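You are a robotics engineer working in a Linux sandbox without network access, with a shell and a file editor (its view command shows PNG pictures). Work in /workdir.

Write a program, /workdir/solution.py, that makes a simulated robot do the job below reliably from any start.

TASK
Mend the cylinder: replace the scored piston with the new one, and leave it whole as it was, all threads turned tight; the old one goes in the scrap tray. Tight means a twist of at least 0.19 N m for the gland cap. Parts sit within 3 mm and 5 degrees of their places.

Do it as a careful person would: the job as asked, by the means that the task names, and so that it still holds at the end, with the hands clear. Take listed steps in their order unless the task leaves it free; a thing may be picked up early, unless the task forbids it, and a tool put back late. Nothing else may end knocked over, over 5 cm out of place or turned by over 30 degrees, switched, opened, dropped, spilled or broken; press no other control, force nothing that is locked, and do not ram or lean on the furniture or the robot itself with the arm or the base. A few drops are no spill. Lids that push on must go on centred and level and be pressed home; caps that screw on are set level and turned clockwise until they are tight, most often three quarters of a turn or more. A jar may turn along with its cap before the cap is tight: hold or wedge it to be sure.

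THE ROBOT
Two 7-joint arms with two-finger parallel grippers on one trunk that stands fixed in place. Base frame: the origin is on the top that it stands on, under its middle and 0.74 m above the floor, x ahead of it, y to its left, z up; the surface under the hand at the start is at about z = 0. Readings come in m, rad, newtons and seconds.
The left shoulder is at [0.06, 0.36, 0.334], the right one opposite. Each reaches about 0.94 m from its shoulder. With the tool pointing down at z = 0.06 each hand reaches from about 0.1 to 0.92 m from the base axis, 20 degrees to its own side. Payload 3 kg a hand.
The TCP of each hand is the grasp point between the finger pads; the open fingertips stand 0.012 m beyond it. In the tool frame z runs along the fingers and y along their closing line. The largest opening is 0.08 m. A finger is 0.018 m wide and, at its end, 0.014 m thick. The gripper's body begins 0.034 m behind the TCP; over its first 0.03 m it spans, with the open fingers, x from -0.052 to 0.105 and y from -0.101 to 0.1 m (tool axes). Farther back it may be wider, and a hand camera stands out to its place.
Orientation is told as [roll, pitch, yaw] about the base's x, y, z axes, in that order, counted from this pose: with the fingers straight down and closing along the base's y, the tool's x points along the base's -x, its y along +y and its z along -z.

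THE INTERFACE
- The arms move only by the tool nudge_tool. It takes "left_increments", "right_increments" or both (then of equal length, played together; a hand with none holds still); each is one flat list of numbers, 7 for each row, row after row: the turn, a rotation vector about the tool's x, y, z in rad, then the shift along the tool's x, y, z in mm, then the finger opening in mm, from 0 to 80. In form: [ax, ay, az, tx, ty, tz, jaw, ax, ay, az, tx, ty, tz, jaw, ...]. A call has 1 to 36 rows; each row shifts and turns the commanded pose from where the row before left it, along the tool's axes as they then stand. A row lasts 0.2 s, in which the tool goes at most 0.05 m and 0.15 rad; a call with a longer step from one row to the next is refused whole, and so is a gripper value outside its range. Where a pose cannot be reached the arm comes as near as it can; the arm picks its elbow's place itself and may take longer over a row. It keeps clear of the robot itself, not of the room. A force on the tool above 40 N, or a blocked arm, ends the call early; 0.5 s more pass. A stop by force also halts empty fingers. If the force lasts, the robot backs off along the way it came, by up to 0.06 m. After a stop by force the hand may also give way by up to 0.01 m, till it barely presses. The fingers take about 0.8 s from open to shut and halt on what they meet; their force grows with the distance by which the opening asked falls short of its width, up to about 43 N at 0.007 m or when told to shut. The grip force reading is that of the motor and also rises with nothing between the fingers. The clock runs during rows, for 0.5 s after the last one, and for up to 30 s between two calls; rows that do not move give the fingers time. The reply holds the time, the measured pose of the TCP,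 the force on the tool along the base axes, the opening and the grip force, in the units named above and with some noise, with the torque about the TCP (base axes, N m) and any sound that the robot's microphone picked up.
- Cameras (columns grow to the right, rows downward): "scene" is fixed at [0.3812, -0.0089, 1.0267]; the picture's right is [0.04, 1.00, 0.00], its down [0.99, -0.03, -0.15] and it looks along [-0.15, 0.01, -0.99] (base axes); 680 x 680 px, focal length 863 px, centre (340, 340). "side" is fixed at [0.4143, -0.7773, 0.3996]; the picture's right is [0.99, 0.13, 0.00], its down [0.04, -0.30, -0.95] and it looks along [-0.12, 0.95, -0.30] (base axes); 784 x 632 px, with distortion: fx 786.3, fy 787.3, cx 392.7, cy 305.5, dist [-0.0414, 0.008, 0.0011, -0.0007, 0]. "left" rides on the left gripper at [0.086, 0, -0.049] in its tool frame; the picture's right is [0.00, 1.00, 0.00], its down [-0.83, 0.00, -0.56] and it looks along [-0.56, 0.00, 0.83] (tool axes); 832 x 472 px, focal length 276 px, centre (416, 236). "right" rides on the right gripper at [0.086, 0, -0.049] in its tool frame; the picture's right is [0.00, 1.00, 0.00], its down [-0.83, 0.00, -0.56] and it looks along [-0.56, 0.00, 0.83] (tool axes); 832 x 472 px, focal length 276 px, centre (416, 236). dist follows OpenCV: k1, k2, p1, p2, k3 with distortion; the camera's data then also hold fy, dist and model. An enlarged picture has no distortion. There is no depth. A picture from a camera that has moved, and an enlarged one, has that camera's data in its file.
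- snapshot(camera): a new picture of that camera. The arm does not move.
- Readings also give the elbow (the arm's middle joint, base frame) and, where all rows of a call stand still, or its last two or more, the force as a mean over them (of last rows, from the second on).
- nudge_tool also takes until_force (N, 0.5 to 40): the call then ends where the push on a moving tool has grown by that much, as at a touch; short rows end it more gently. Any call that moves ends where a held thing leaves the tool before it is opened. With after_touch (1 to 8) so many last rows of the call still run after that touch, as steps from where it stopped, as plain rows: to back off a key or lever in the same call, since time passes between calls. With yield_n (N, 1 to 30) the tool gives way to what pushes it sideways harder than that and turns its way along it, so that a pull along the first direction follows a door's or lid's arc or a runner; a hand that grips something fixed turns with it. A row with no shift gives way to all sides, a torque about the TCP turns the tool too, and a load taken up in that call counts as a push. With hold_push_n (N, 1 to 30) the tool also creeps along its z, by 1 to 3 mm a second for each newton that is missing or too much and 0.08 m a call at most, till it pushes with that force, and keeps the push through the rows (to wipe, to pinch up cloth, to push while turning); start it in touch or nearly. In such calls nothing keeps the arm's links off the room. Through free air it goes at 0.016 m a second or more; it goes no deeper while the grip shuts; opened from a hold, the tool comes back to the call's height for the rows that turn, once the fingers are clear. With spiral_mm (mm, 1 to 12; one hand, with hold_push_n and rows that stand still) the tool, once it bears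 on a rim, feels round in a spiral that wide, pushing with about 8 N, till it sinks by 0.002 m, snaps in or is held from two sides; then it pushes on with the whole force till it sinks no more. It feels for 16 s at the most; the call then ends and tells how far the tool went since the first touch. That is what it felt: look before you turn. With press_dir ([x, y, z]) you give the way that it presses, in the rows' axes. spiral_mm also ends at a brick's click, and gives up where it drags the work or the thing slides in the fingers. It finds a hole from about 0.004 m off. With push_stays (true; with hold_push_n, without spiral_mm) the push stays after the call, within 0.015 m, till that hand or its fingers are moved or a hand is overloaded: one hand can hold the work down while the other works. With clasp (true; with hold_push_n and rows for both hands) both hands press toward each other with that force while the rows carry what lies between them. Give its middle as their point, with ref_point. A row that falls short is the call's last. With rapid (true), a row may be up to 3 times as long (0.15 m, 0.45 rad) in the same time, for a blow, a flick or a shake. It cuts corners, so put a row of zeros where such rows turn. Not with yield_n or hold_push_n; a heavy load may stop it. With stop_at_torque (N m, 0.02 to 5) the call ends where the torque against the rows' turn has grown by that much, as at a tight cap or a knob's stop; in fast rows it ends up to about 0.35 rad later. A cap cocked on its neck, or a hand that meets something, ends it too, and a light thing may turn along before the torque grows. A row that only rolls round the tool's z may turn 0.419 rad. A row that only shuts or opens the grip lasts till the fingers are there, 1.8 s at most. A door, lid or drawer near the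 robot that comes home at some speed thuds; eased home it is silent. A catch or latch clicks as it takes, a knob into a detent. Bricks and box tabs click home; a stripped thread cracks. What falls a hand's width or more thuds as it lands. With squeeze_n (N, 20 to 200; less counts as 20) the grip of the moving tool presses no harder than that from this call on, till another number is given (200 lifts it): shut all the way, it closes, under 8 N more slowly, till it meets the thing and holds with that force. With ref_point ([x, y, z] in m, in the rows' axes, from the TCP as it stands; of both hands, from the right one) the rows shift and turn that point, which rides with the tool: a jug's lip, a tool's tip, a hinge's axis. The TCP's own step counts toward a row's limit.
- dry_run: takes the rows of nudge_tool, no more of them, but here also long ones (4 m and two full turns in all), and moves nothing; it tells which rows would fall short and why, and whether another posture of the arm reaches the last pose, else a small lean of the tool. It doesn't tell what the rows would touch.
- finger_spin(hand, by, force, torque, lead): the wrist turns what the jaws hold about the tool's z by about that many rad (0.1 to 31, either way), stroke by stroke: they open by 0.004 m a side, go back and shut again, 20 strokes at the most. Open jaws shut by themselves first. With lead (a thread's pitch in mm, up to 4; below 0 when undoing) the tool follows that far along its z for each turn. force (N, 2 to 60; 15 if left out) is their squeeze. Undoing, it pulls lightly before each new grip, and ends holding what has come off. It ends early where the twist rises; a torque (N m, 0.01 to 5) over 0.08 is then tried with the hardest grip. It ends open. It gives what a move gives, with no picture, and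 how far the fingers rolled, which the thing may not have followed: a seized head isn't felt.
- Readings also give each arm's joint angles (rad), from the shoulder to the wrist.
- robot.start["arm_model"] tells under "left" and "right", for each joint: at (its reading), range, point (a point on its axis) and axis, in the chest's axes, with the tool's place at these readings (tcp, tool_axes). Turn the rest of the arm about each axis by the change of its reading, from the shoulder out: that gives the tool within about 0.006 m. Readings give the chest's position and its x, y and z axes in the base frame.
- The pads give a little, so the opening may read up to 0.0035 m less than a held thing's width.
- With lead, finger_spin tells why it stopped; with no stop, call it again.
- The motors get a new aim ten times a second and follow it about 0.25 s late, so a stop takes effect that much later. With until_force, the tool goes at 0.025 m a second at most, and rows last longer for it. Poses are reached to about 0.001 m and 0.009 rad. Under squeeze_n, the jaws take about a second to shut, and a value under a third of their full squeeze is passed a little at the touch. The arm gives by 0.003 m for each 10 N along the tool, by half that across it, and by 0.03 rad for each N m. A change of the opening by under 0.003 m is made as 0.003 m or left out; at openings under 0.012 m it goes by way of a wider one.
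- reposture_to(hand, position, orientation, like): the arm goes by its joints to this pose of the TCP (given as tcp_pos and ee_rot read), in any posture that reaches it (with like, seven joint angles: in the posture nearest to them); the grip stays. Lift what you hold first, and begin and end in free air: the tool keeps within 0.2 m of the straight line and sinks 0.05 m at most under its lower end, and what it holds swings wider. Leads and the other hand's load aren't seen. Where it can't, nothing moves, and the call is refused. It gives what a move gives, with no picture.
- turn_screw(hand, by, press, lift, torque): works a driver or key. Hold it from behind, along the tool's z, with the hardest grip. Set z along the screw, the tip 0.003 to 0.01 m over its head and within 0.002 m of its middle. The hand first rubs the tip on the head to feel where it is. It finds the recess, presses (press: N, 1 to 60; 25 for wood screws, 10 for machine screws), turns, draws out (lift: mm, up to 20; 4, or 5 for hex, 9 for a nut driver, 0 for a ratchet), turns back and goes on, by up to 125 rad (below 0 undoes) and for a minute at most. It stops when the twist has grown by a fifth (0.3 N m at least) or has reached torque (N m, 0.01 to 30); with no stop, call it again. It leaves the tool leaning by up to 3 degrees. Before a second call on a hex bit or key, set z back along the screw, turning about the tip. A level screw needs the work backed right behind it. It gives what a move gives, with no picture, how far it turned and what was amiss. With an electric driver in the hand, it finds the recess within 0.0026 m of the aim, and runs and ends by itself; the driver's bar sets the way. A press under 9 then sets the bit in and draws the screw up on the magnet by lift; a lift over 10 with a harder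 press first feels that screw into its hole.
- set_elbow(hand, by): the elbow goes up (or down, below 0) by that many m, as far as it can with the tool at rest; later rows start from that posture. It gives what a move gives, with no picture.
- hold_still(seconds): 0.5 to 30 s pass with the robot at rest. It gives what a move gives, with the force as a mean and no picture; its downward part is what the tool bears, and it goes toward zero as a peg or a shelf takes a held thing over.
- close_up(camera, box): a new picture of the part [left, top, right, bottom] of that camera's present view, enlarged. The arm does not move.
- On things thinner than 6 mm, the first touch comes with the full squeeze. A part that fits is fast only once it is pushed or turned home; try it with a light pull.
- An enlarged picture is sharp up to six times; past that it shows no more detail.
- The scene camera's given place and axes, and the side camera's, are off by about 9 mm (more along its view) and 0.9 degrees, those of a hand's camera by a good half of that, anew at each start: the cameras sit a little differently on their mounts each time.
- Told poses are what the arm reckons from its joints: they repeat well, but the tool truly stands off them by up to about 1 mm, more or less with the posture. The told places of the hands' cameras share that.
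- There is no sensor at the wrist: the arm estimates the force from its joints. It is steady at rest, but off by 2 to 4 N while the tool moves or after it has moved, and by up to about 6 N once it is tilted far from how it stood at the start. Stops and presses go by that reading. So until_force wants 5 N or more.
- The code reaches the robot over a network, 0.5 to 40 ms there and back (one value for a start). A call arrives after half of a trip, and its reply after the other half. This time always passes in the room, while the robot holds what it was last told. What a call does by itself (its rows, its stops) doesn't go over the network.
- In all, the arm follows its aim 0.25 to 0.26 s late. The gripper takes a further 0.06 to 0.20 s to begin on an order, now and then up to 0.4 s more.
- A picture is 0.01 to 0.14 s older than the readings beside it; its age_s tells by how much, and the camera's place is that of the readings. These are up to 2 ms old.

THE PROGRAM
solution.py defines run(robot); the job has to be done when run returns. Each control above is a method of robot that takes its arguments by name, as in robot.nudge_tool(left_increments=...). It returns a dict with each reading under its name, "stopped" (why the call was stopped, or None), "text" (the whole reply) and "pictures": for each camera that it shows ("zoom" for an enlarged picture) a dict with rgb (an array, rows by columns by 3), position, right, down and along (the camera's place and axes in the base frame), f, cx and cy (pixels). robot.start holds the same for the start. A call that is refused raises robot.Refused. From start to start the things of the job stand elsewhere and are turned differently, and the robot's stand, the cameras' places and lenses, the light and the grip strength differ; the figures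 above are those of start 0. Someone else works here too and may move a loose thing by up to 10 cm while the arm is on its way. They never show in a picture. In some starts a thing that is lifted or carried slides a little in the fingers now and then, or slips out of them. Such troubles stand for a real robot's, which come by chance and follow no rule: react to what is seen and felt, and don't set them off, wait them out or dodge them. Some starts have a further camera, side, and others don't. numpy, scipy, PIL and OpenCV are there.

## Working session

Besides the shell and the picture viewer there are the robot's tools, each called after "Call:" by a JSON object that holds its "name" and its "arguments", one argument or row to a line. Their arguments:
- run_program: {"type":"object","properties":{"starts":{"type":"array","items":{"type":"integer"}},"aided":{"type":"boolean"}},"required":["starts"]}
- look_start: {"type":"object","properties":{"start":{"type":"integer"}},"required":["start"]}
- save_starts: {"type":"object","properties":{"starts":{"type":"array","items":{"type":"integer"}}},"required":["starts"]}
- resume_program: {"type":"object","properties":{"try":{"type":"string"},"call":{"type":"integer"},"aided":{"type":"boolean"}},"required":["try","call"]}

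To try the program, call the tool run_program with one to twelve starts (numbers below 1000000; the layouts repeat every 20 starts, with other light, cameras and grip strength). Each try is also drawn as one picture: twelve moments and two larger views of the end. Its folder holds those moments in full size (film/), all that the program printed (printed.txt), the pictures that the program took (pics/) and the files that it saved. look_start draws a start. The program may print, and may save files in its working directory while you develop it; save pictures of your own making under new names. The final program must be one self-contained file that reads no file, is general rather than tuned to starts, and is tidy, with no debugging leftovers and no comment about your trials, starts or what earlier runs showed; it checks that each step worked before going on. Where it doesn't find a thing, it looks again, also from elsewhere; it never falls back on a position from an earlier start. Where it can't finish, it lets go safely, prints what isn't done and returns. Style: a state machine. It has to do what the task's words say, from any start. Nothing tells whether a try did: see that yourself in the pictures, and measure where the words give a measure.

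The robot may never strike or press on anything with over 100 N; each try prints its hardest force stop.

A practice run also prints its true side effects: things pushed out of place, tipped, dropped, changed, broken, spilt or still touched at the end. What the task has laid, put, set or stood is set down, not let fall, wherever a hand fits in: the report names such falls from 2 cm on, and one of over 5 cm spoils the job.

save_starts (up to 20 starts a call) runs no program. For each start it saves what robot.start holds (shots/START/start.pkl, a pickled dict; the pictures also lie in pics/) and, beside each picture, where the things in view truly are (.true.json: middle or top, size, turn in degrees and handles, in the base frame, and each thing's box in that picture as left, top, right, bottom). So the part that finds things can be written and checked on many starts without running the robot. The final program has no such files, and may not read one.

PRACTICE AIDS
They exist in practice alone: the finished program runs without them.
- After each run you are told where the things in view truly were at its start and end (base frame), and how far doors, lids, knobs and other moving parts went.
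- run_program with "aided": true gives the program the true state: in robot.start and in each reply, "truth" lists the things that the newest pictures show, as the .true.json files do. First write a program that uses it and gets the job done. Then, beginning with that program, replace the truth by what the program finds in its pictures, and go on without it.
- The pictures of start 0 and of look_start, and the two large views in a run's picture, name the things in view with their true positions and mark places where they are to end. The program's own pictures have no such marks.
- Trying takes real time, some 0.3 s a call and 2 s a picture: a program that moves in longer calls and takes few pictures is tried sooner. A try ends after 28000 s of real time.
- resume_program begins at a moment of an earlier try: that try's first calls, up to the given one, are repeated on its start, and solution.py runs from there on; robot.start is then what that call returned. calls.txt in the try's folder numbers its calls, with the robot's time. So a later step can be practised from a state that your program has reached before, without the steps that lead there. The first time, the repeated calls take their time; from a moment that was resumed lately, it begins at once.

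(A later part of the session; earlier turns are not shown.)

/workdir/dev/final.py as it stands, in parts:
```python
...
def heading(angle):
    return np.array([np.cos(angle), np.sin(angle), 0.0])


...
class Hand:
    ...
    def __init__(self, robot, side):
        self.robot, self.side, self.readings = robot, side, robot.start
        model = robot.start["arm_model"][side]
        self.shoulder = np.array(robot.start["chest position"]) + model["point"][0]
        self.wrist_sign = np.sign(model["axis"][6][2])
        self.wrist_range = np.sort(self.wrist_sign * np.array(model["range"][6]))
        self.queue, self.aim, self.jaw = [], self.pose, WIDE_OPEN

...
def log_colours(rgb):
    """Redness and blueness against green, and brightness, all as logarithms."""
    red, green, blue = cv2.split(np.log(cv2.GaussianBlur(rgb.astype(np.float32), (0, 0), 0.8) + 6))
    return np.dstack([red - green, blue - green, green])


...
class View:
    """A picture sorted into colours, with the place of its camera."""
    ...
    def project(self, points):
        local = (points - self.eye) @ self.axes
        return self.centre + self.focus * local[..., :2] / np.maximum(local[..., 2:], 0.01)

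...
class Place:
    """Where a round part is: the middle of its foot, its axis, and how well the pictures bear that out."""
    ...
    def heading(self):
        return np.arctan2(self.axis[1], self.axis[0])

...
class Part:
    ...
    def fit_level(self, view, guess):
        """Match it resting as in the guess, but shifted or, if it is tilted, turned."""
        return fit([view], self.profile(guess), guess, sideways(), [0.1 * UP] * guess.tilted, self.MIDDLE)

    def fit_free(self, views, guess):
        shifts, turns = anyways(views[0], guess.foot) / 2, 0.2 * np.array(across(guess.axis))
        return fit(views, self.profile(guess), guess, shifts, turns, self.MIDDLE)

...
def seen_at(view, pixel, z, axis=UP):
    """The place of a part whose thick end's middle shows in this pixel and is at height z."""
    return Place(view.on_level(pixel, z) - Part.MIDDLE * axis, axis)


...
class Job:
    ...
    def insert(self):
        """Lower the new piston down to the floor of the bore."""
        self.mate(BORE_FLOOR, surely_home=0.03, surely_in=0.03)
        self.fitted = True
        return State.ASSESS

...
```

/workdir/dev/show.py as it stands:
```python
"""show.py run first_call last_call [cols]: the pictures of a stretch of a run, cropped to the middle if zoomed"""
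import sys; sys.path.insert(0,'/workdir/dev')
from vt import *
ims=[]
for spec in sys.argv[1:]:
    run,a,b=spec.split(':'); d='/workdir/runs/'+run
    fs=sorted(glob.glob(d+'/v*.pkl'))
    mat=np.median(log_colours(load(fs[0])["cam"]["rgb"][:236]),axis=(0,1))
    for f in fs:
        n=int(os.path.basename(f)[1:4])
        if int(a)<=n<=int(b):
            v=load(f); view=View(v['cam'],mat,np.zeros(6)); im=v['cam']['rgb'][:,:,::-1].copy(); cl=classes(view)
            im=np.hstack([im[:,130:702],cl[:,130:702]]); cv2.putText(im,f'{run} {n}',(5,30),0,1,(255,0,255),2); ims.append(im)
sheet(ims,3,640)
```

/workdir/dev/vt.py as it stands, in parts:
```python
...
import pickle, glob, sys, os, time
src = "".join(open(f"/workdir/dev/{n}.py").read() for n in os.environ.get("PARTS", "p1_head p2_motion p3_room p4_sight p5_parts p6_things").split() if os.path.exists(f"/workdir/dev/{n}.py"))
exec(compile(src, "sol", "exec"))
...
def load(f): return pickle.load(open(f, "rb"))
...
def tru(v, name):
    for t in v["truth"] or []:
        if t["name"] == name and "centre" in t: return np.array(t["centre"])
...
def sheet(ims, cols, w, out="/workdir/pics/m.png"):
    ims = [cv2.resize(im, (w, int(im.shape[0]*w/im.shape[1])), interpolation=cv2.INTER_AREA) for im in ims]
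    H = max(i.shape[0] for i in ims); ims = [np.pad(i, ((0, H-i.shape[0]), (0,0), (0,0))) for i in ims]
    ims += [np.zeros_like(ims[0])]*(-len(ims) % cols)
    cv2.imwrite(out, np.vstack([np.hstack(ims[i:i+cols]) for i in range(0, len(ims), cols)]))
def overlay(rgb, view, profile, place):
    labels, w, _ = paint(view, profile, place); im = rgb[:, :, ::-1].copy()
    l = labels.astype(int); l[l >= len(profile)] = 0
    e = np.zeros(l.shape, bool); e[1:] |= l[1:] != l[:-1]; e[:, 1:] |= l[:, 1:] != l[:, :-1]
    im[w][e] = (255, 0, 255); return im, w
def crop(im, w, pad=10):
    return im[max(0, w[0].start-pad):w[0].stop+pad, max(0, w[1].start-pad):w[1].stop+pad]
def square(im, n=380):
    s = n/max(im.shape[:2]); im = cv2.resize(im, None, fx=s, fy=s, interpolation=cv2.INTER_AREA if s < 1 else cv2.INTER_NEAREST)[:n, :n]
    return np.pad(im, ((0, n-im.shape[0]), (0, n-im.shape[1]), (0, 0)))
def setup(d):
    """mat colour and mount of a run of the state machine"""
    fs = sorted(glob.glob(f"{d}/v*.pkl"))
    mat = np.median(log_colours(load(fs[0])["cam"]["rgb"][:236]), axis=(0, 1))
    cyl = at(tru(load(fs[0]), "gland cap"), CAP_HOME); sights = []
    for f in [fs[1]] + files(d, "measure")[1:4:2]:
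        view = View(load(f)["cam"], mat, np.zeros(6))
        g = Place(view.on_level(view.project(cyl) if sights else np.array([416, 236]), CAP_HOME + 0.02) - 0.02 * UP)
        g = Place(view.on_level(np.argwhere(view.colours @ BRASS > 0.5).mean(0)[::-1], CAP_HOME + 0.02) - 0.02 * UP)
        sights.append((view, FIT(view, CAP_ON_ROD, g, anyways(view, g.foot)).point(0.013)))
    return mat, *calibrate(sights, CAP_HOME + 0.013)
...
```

View /workdir/pics/m.png

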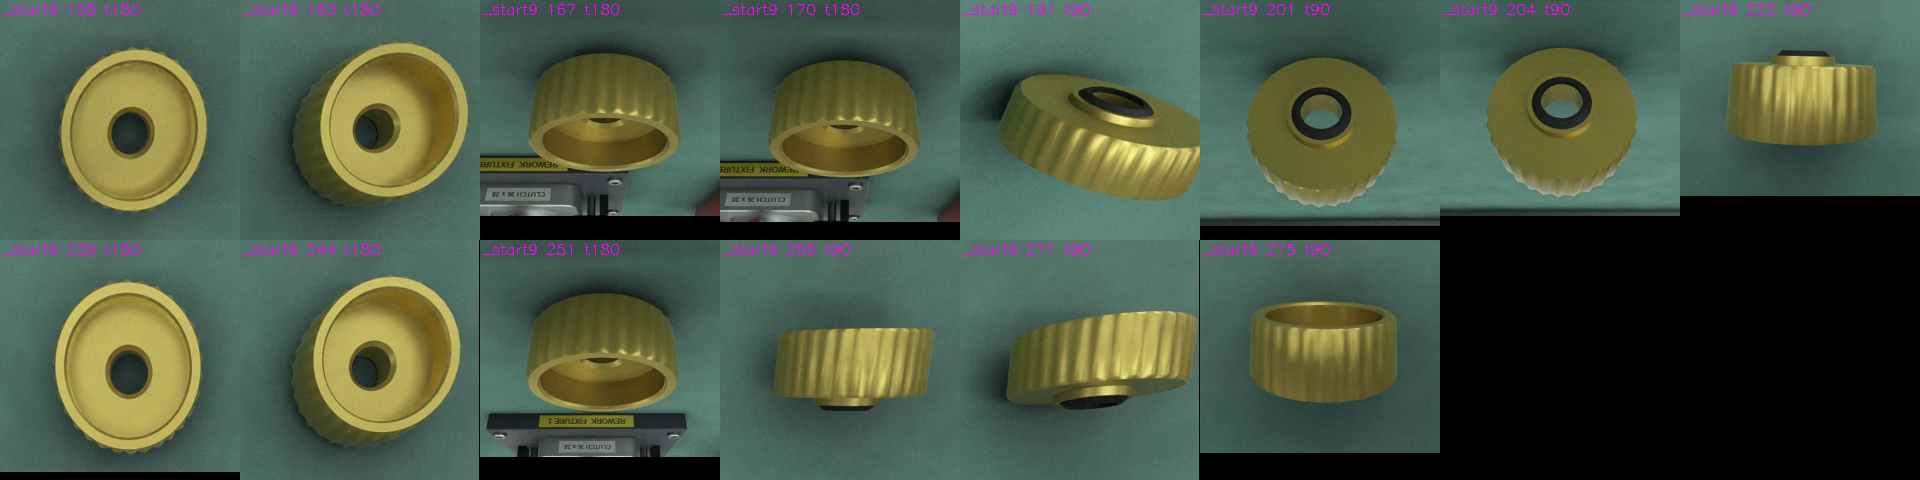

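```bash
cd /workdir && cp -r dev/p?_*.py /tmp/ && mkdir -p dev/v3 && cp dev/p?_*.py dev/v3/ && cat > /tmp/capflip.py <<'EOF'
import sys; sys.path.insert(0,'/workdir/dev')
from vt import *
NEWP = ((0, 0, ANY), (26.9, 0, BRASS), (26.9, 22, BRASS), (11, 22, BRASS), (11, 25.8, BRASS), (10, 26, ANY), (9.3, 28, TAR), (7.3, 28, TAR), (0, 28, ANY))
NEWQ = ((0, 0, ANY), (26.9, 0, BRASS), (26.9, 22, BRASS), (10.8, 22, BRASS), (10.4, 26, BRASS), (9.3, 28, TAR), (7.3, 28, TAR), (0, 28, ANY))
ims=[]
def test(d,f,t,show):
    v=load(f); view=View(v['cam'],mat,np.zeros(6))
    c=np.array(t['centre']); px=view.project(c); row=[]
    for name,prof in (('old',CAP_ALONE),('P',NEWP),('Q',NEWQ)):
        part=replace(CAP,upright=prof,tilted=prof)
        if t['tilt']<5: ax=UP
        elif t['tilt']>175: ax=-UP
        else: ax=np.array([1.,0,0]) if t['yaw']>0 else np.array([-1.,0,0])
        res=[]
        for a in (ax,-ax):
            g=Place(c-0.013*a,a); p=part.fit_free([view],g); p=part.fit_free([view],p); res.append(p)
        up=part.fit_level(view,seen_at(view,px,0.013))
        row.append(f"{name}: {res[0].score:.3f} {res[1].score:.3f} up {up.score:.3f}")
        if show and name=='Q':
            b=max(res,key=lambda p:p.score); im,w=overlay(v['cam']['rgb'],view,prof,b); ims.append(square(crop(im,w),320))
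    print(d[-11:],os.path.basename(f),t['tilt'],' | '.join(row))
for d in sorted(glob.glob('/workdir/runs/01[4-5]_start*')):
    seen=set(); fs=sorted(glob.glob(d+'/v*.pkl')); n=0
    mat=np.median(log_colours(load(fs[0])["cam"]["rgb"][:236]),axis=(0,1))
    for f in fs:
        v=load(f)
        if v['cam']['f']<300 or not v['truth']: continue
        for t in v['truth']:
            if t['name']=='gland cap' and 'centre' in t and t['centre'][2]<0.03:
                c=v['cam']; ax=np.column_stack([c['right'],c['down'],c['along']]); l=(np.array(t['centre'])-c['position'])@ax
                px=np.array([c['cx'],c['cy']])+c['f']*l[:2]/l[2]
                key=(tuple(np.round(t['centre'],2)),tuple(np.round(v['pos'],2)))
                if key in seen or not (100<px[1]<380) or abs(px[0]-416)>100 or v['opening']<0.07: continue
                seen.add(key)
                if t['tilt']<5:
                    n+=1
                    if n>1: continue
                test(d,f,t,t['tilt']>5 or len(ims)<3)
sheet(ims[:18],6,320)
EOF
python3 /tmp/capflip.py
```

```text
/014_start0 v041_assess.pkl 0 old: 0.934 0.889 up 0.931 | P: 0.924 0.889 up 0.922 | Q: 0.902 0.889 up 0.899
/014_start1 v050_assess.pkl 0 old: 0.921 0.827 up 0.884 | P: 0.923 0.827 up 0.884 | Q: 0.885 0.827 up 0.861
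/014_start2 v044_assess.pkl 0 old: 0.933 0.877 up 0.902 | P: 0.931 0.877 up 0.893 | Q: 0.901 0.877 up 0.871
/014_start3 v059_assess.pkl 0 old: 0.944 0.817 up 0.913 | P: 0.934 0.817 up 0.906 | Q: 0.888 0.817 up 0.866
/014_start4 v046_assess.pkl 0 old: 0.948 0.892 up 0.931 | P: 0.934 0.892 up 0.919 | Q: 0.917 0.892 up 0.904
/014_start8 v044_assess.pkl 0 old: 0.940 0.827 up 0.870 | P: 0.946 0.827 up 0.859 | Q: 0.911 0.827 up 0.817
015_start10 v046_assess.pkl 0 old: 0.951 0.837 up 0.906 | P: 0.953 0.837 up 0.904 | Q: 0.913 0.837 up 0.877
015_start11 v038_assess.pkl 0 old: 0.922 0.825 up 0.909 | P: 0.925 0.825 up 0.906 | Q: 0.890 0.825 up 0.881
015_start12 v050_assess.pkl 0 old: 0.946 0.841 up 0.894 | P: 0.938 0.841 up 0.882 | Q: 0.891 0.841 up 0.850
015_start13 v057_assess.pkl 0 old: 0.961 0.835 up 0.902 | P: 0.957 0.835 up 0.877 | Q: 0.904 0.835 up 0.837
015_start14 v059_assess.pkl 0 old: 0.947 0.890 up 0.887 | P: 0.937 0.890 up 0.878 | Q: 0.919 0.890 up 0.863
015_start15 v041_assess.pkl 0 old: 0.943 0.816 up 0.882 | P: 0.928 0.816 up 0.868 | Q: 0.879 0.816 up 0.838
015_start16 v044_assess.pkl 0 old: 0.938 0.840 up 0.847 | P: 0.931 0.840 up 0.841 | Q: 0.883 0.840 up 0.806
015_start18 v088_assess.pkl 0 old: 0.925 0.822 up 0.835 | P: 0.922 0.822 up 0.828 | Q: 0.877 0.822 up 0.794
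/015_start5 v050_assess.pkl 0 old: 0.933 0.863 up 0.902 | P: 0.932 0.863 up 0.896 | Q: 0.900 0.863 up 0.872
/015_start6 v038_assess.pkl 0 old: 0.942 0.887 up 0.914 | P: 0.934 0.887 up 0.902 | Q: 0.913 0.887 up 0.886
/015_start7 v041_assess.pkl 0 old: 0.920 0.814 up 0.876 | P: 0.920 0.814 up 0.867 | Q: 0.879 0.814 up 0.837
/015_start9 v041_assess.pkl 0 old: 0.952 0.815 up 0.908 | P: 0.945 0.815 up 0.902 | Q: 0.893 0.815 up 0.871
/015_start9 v158_assess.pkl 180 old: 0.879 0.675 up 0.528 | P: 0.879 0.567 up 0.422 | Q: 0.879 0.546 up 0.404
/015_start9 v163_assess.pkl 180 old: 0.933 0.600 up 0.571 | P: 0.933 0.487 up 0.454 | Q: 0.933 0.504 up 0.440
/015_start9 v167_take.pkl 180 old: 0.898 0.837 up 0.308 | P: 0.898 0.837 up 0.301 | Q: 0.898 0.837 up 0.298
/015_start9 v170_take.pkl 180 old: 0.898 0.434 up 0.311 | P: 0.897 0.473 up 0.306 | Q: 0.897 0.469 up 0.302
/015_start9 v191_assess.pkl 90 old: 0.917 0.937 up 0.398 | P: 0.917 0.666 up 0.327 | Q: 0.917 0.631 up 0.359
/015_start9 v201_take.pkl 90 old: 0.827 0.707 up 0.325 | P: 0.827 0.633 up 0.328 | Q: 0.827 0.627 up 0.327
/015_start9 v204_take.pkl 90 old: 0.861 0.708 up 0.323 | P: 0.861 0.637 up 0.326 | Q: 0.861 0.629 up 0.322
/015_start9 v222_take.pkl 90 old: 0.645 0.890 up 0.349 | P: 0.856 0.908 up 0.295 | Q: 0.856 0.908 up 0.285
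/015_start9 v244_assess.pkl 180 old: 0.928 0.567 up 0.575 | P: 0.928 0.512 up 0.454 | Q: 0.928 0.502 up 0.439
/015_start9 v251_take.pkl 180 old: 0.914 0.435 up 0.308 | P: 0.914 0.827 up 0.301 | Q: 0.914 0.602 up 0.297
/015_start9 v266_assess.pkl 90 old: 0.763 0.827 up 0.327 | P: 0.746 0.685 up 0.285 | Q: 0.746 0.827 up 0.277
/015_start9 v271_assess.pkl 90 old: 0.814 0.916 up 0.340 | P: 0.799 0.874 up 0.295 | Q: 0.799 0.869 up 0.292
/015_start9 v275_take.pkl 90 old: 0.709 0.976 up 0.281 | P: 0.689 0.976 up 0.239 | Q: 0.683 0.976 up 0.237
```

View /workdir/pics/m.png

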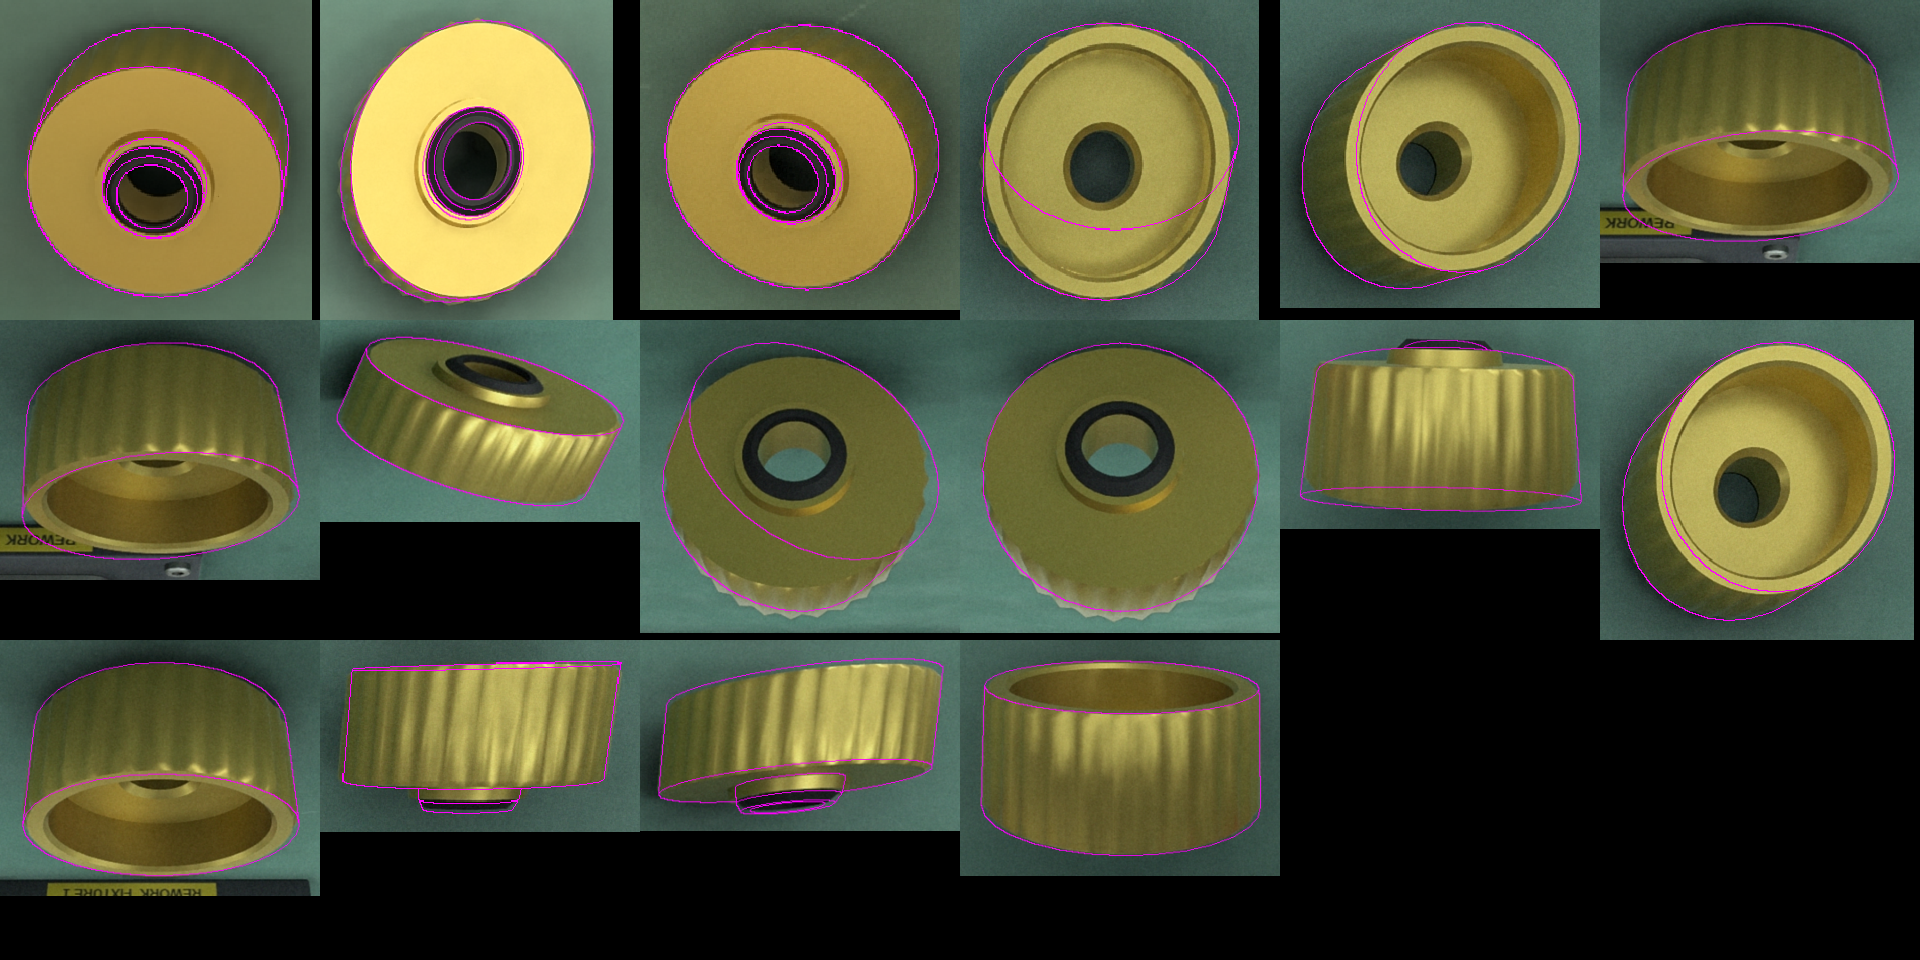

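```bash
cd /workdir && python3 dev/show.py 015_start9:191:191 015_start9:201:204 015_start9:222:222 015_start9:266:275
```

```text
(no output)
```

View /workdir/pics/m.png

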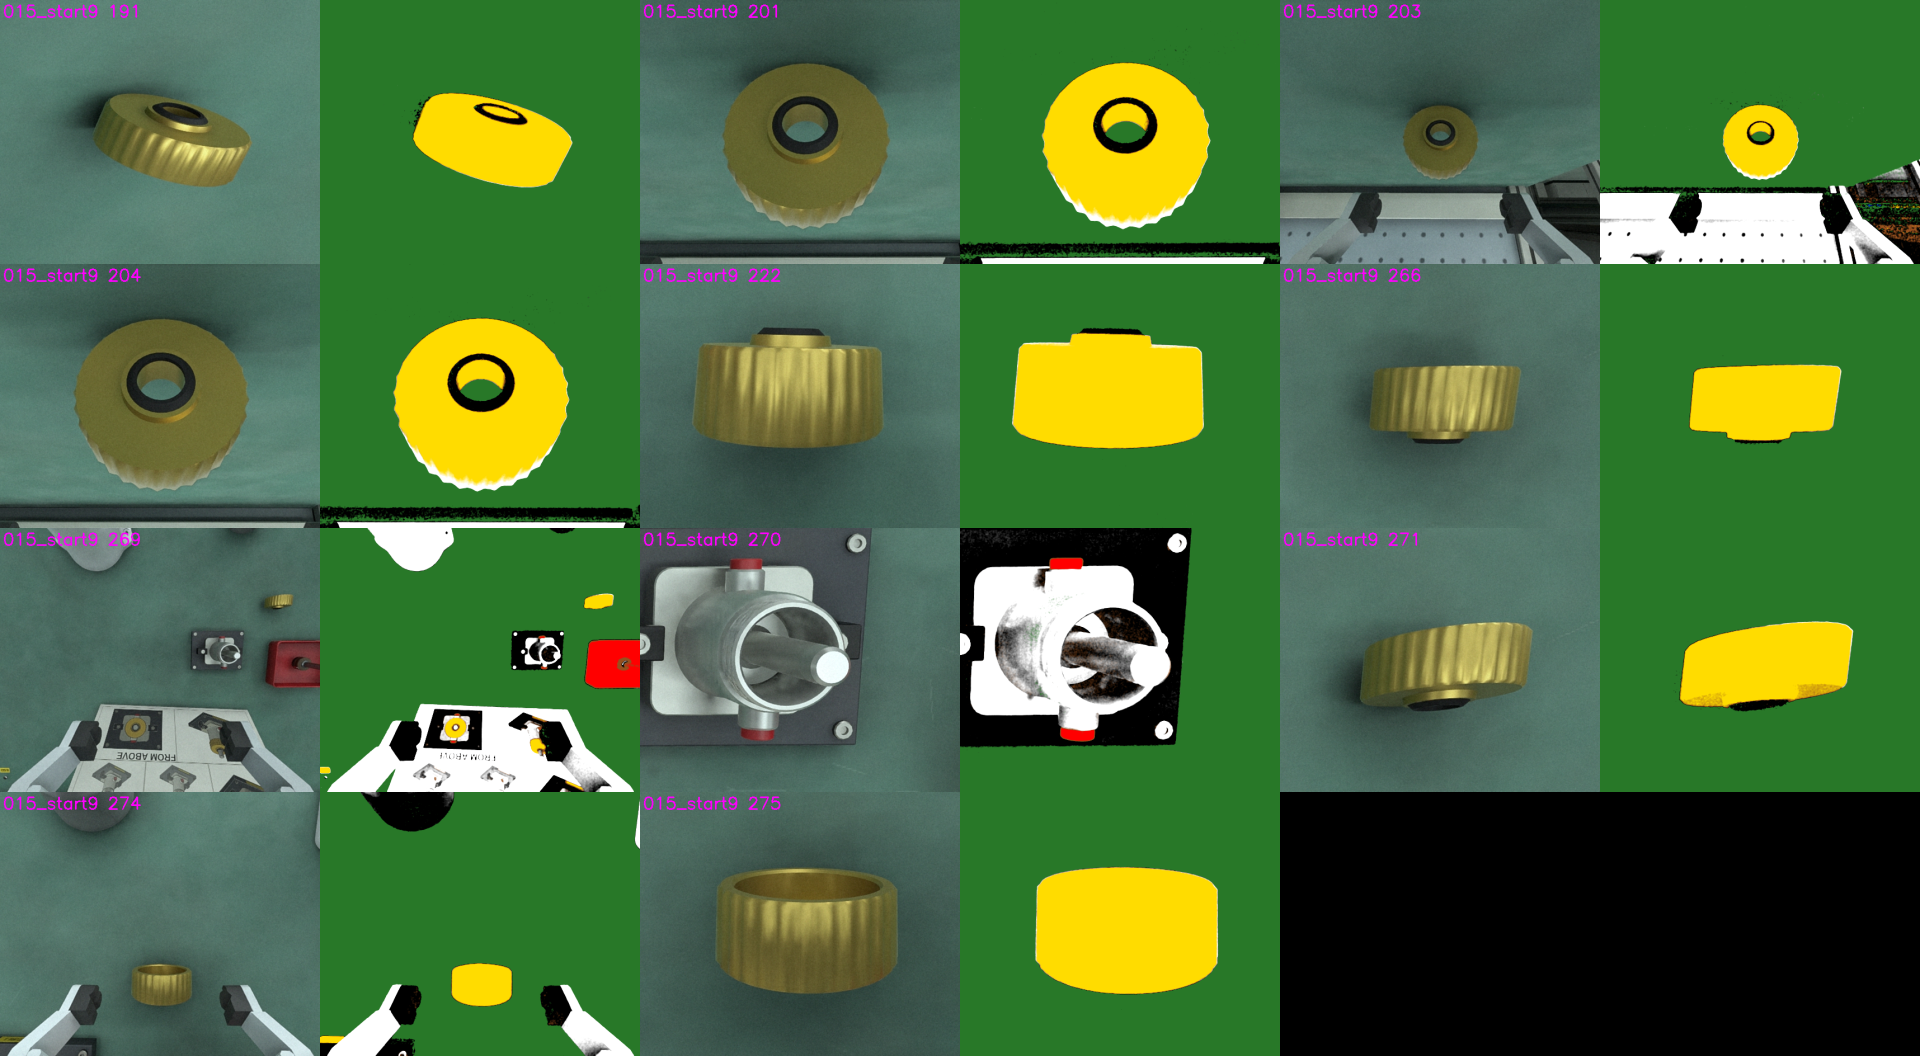

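```bash
cd /workdir && cat > /tmp/capflip2.py <<'EOF'
import sys; sys.path.insert(0,'/workdir/dev')
from vt import *
P = ((0, 0, ANY), (26.9, 0, BRASS), (26.9, 22, BRASS), (12, 22, BRASS), (12, 26, BRASS), (10, 26, BRASS), (9.3, 28, TAR), (7, 28, TAR), (0, 28, ANY))
Q = ((0, 0, ANY), (26.9, 0, BRASS), (26.9, 22, BRASS), (12, 22, BRASS), (12, 26, ANY), (9.8, 26, ANY), (9.3, 28, ANY), (7, 28, TAR), (0, 28, ANY))
ims=[]
d='/workdir/runs/015_start9'; fs=sorted(glob.glob(d+'/v*.pkl'))
mat=np.median(log_colours(load(fs[0])["cam"]["rgb"][:236]),axis=(0,1))
for n in (191,201,204,222,266,271):
    v=load(glob.glob(f'{d}/v{n}_*')[0]); view=View(v['cam'],mat,np.zeros(6)); c=tru(v,'gland cap'); row=[]
    for prof in (CAP_ALONE,P,Q):
        part=replace(CAP,upright=prof,tilted=prof)
        ps=[]
        for h in np.arange(8)*np.pi/4:
            a=heading(h); p=part.fit_free([view],Place(c-0.013*a,a)); 
            if (view.eye-c)@p.axis>-0.03: ps.append(part.fit_free([view],p))
        b=max(ps,key=lambda p:p.score); row.append(f'{b.score:.3f} {b.axis.round(2)}')
        im,w=overlay(v['cam']['rgb'],view,prof,b); ims.append(square(crop(im,w),320))
    print(n,row)
sheet(ims,6,320)
EOF
python3 /tmp/capflip2.py
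```

```text
191 ['0.937 [-1.    0.02 -0.  ]', '0.887 [-1.   -0.01  0.03]', '0.765 [-1.   -0.03  0.08]']
201 ['0.888 [-1.   -0.    0.07]', '0.892 [-1.   -0.01  0.09]', '0.894 [-0.99 -0.    0.14]']
204 ['0.888 [-1.   -0.01  0.07]', '0.891 [-1.   -0.01  0.09]', '0.895 [-0.99 -0.01  0.15]']
222 ['0.870 [-1.    0.01 -0.05]', '0.924 [-0.99  0.01 -0.13]', '0.905 [ 0.98 -0.01  0.21]']
266 ['0.827 [1.   0.01 0.01]', '0.876 [ 1.    0.02 -0.02]', '0.980 [1.   0.01 0.  ]']
271 ['0.916 [ 1.    0.03 -0.03]', '0.854 [1.   0.   0.01]', '0.853 [ 1.    0.01 -0.01]']
```

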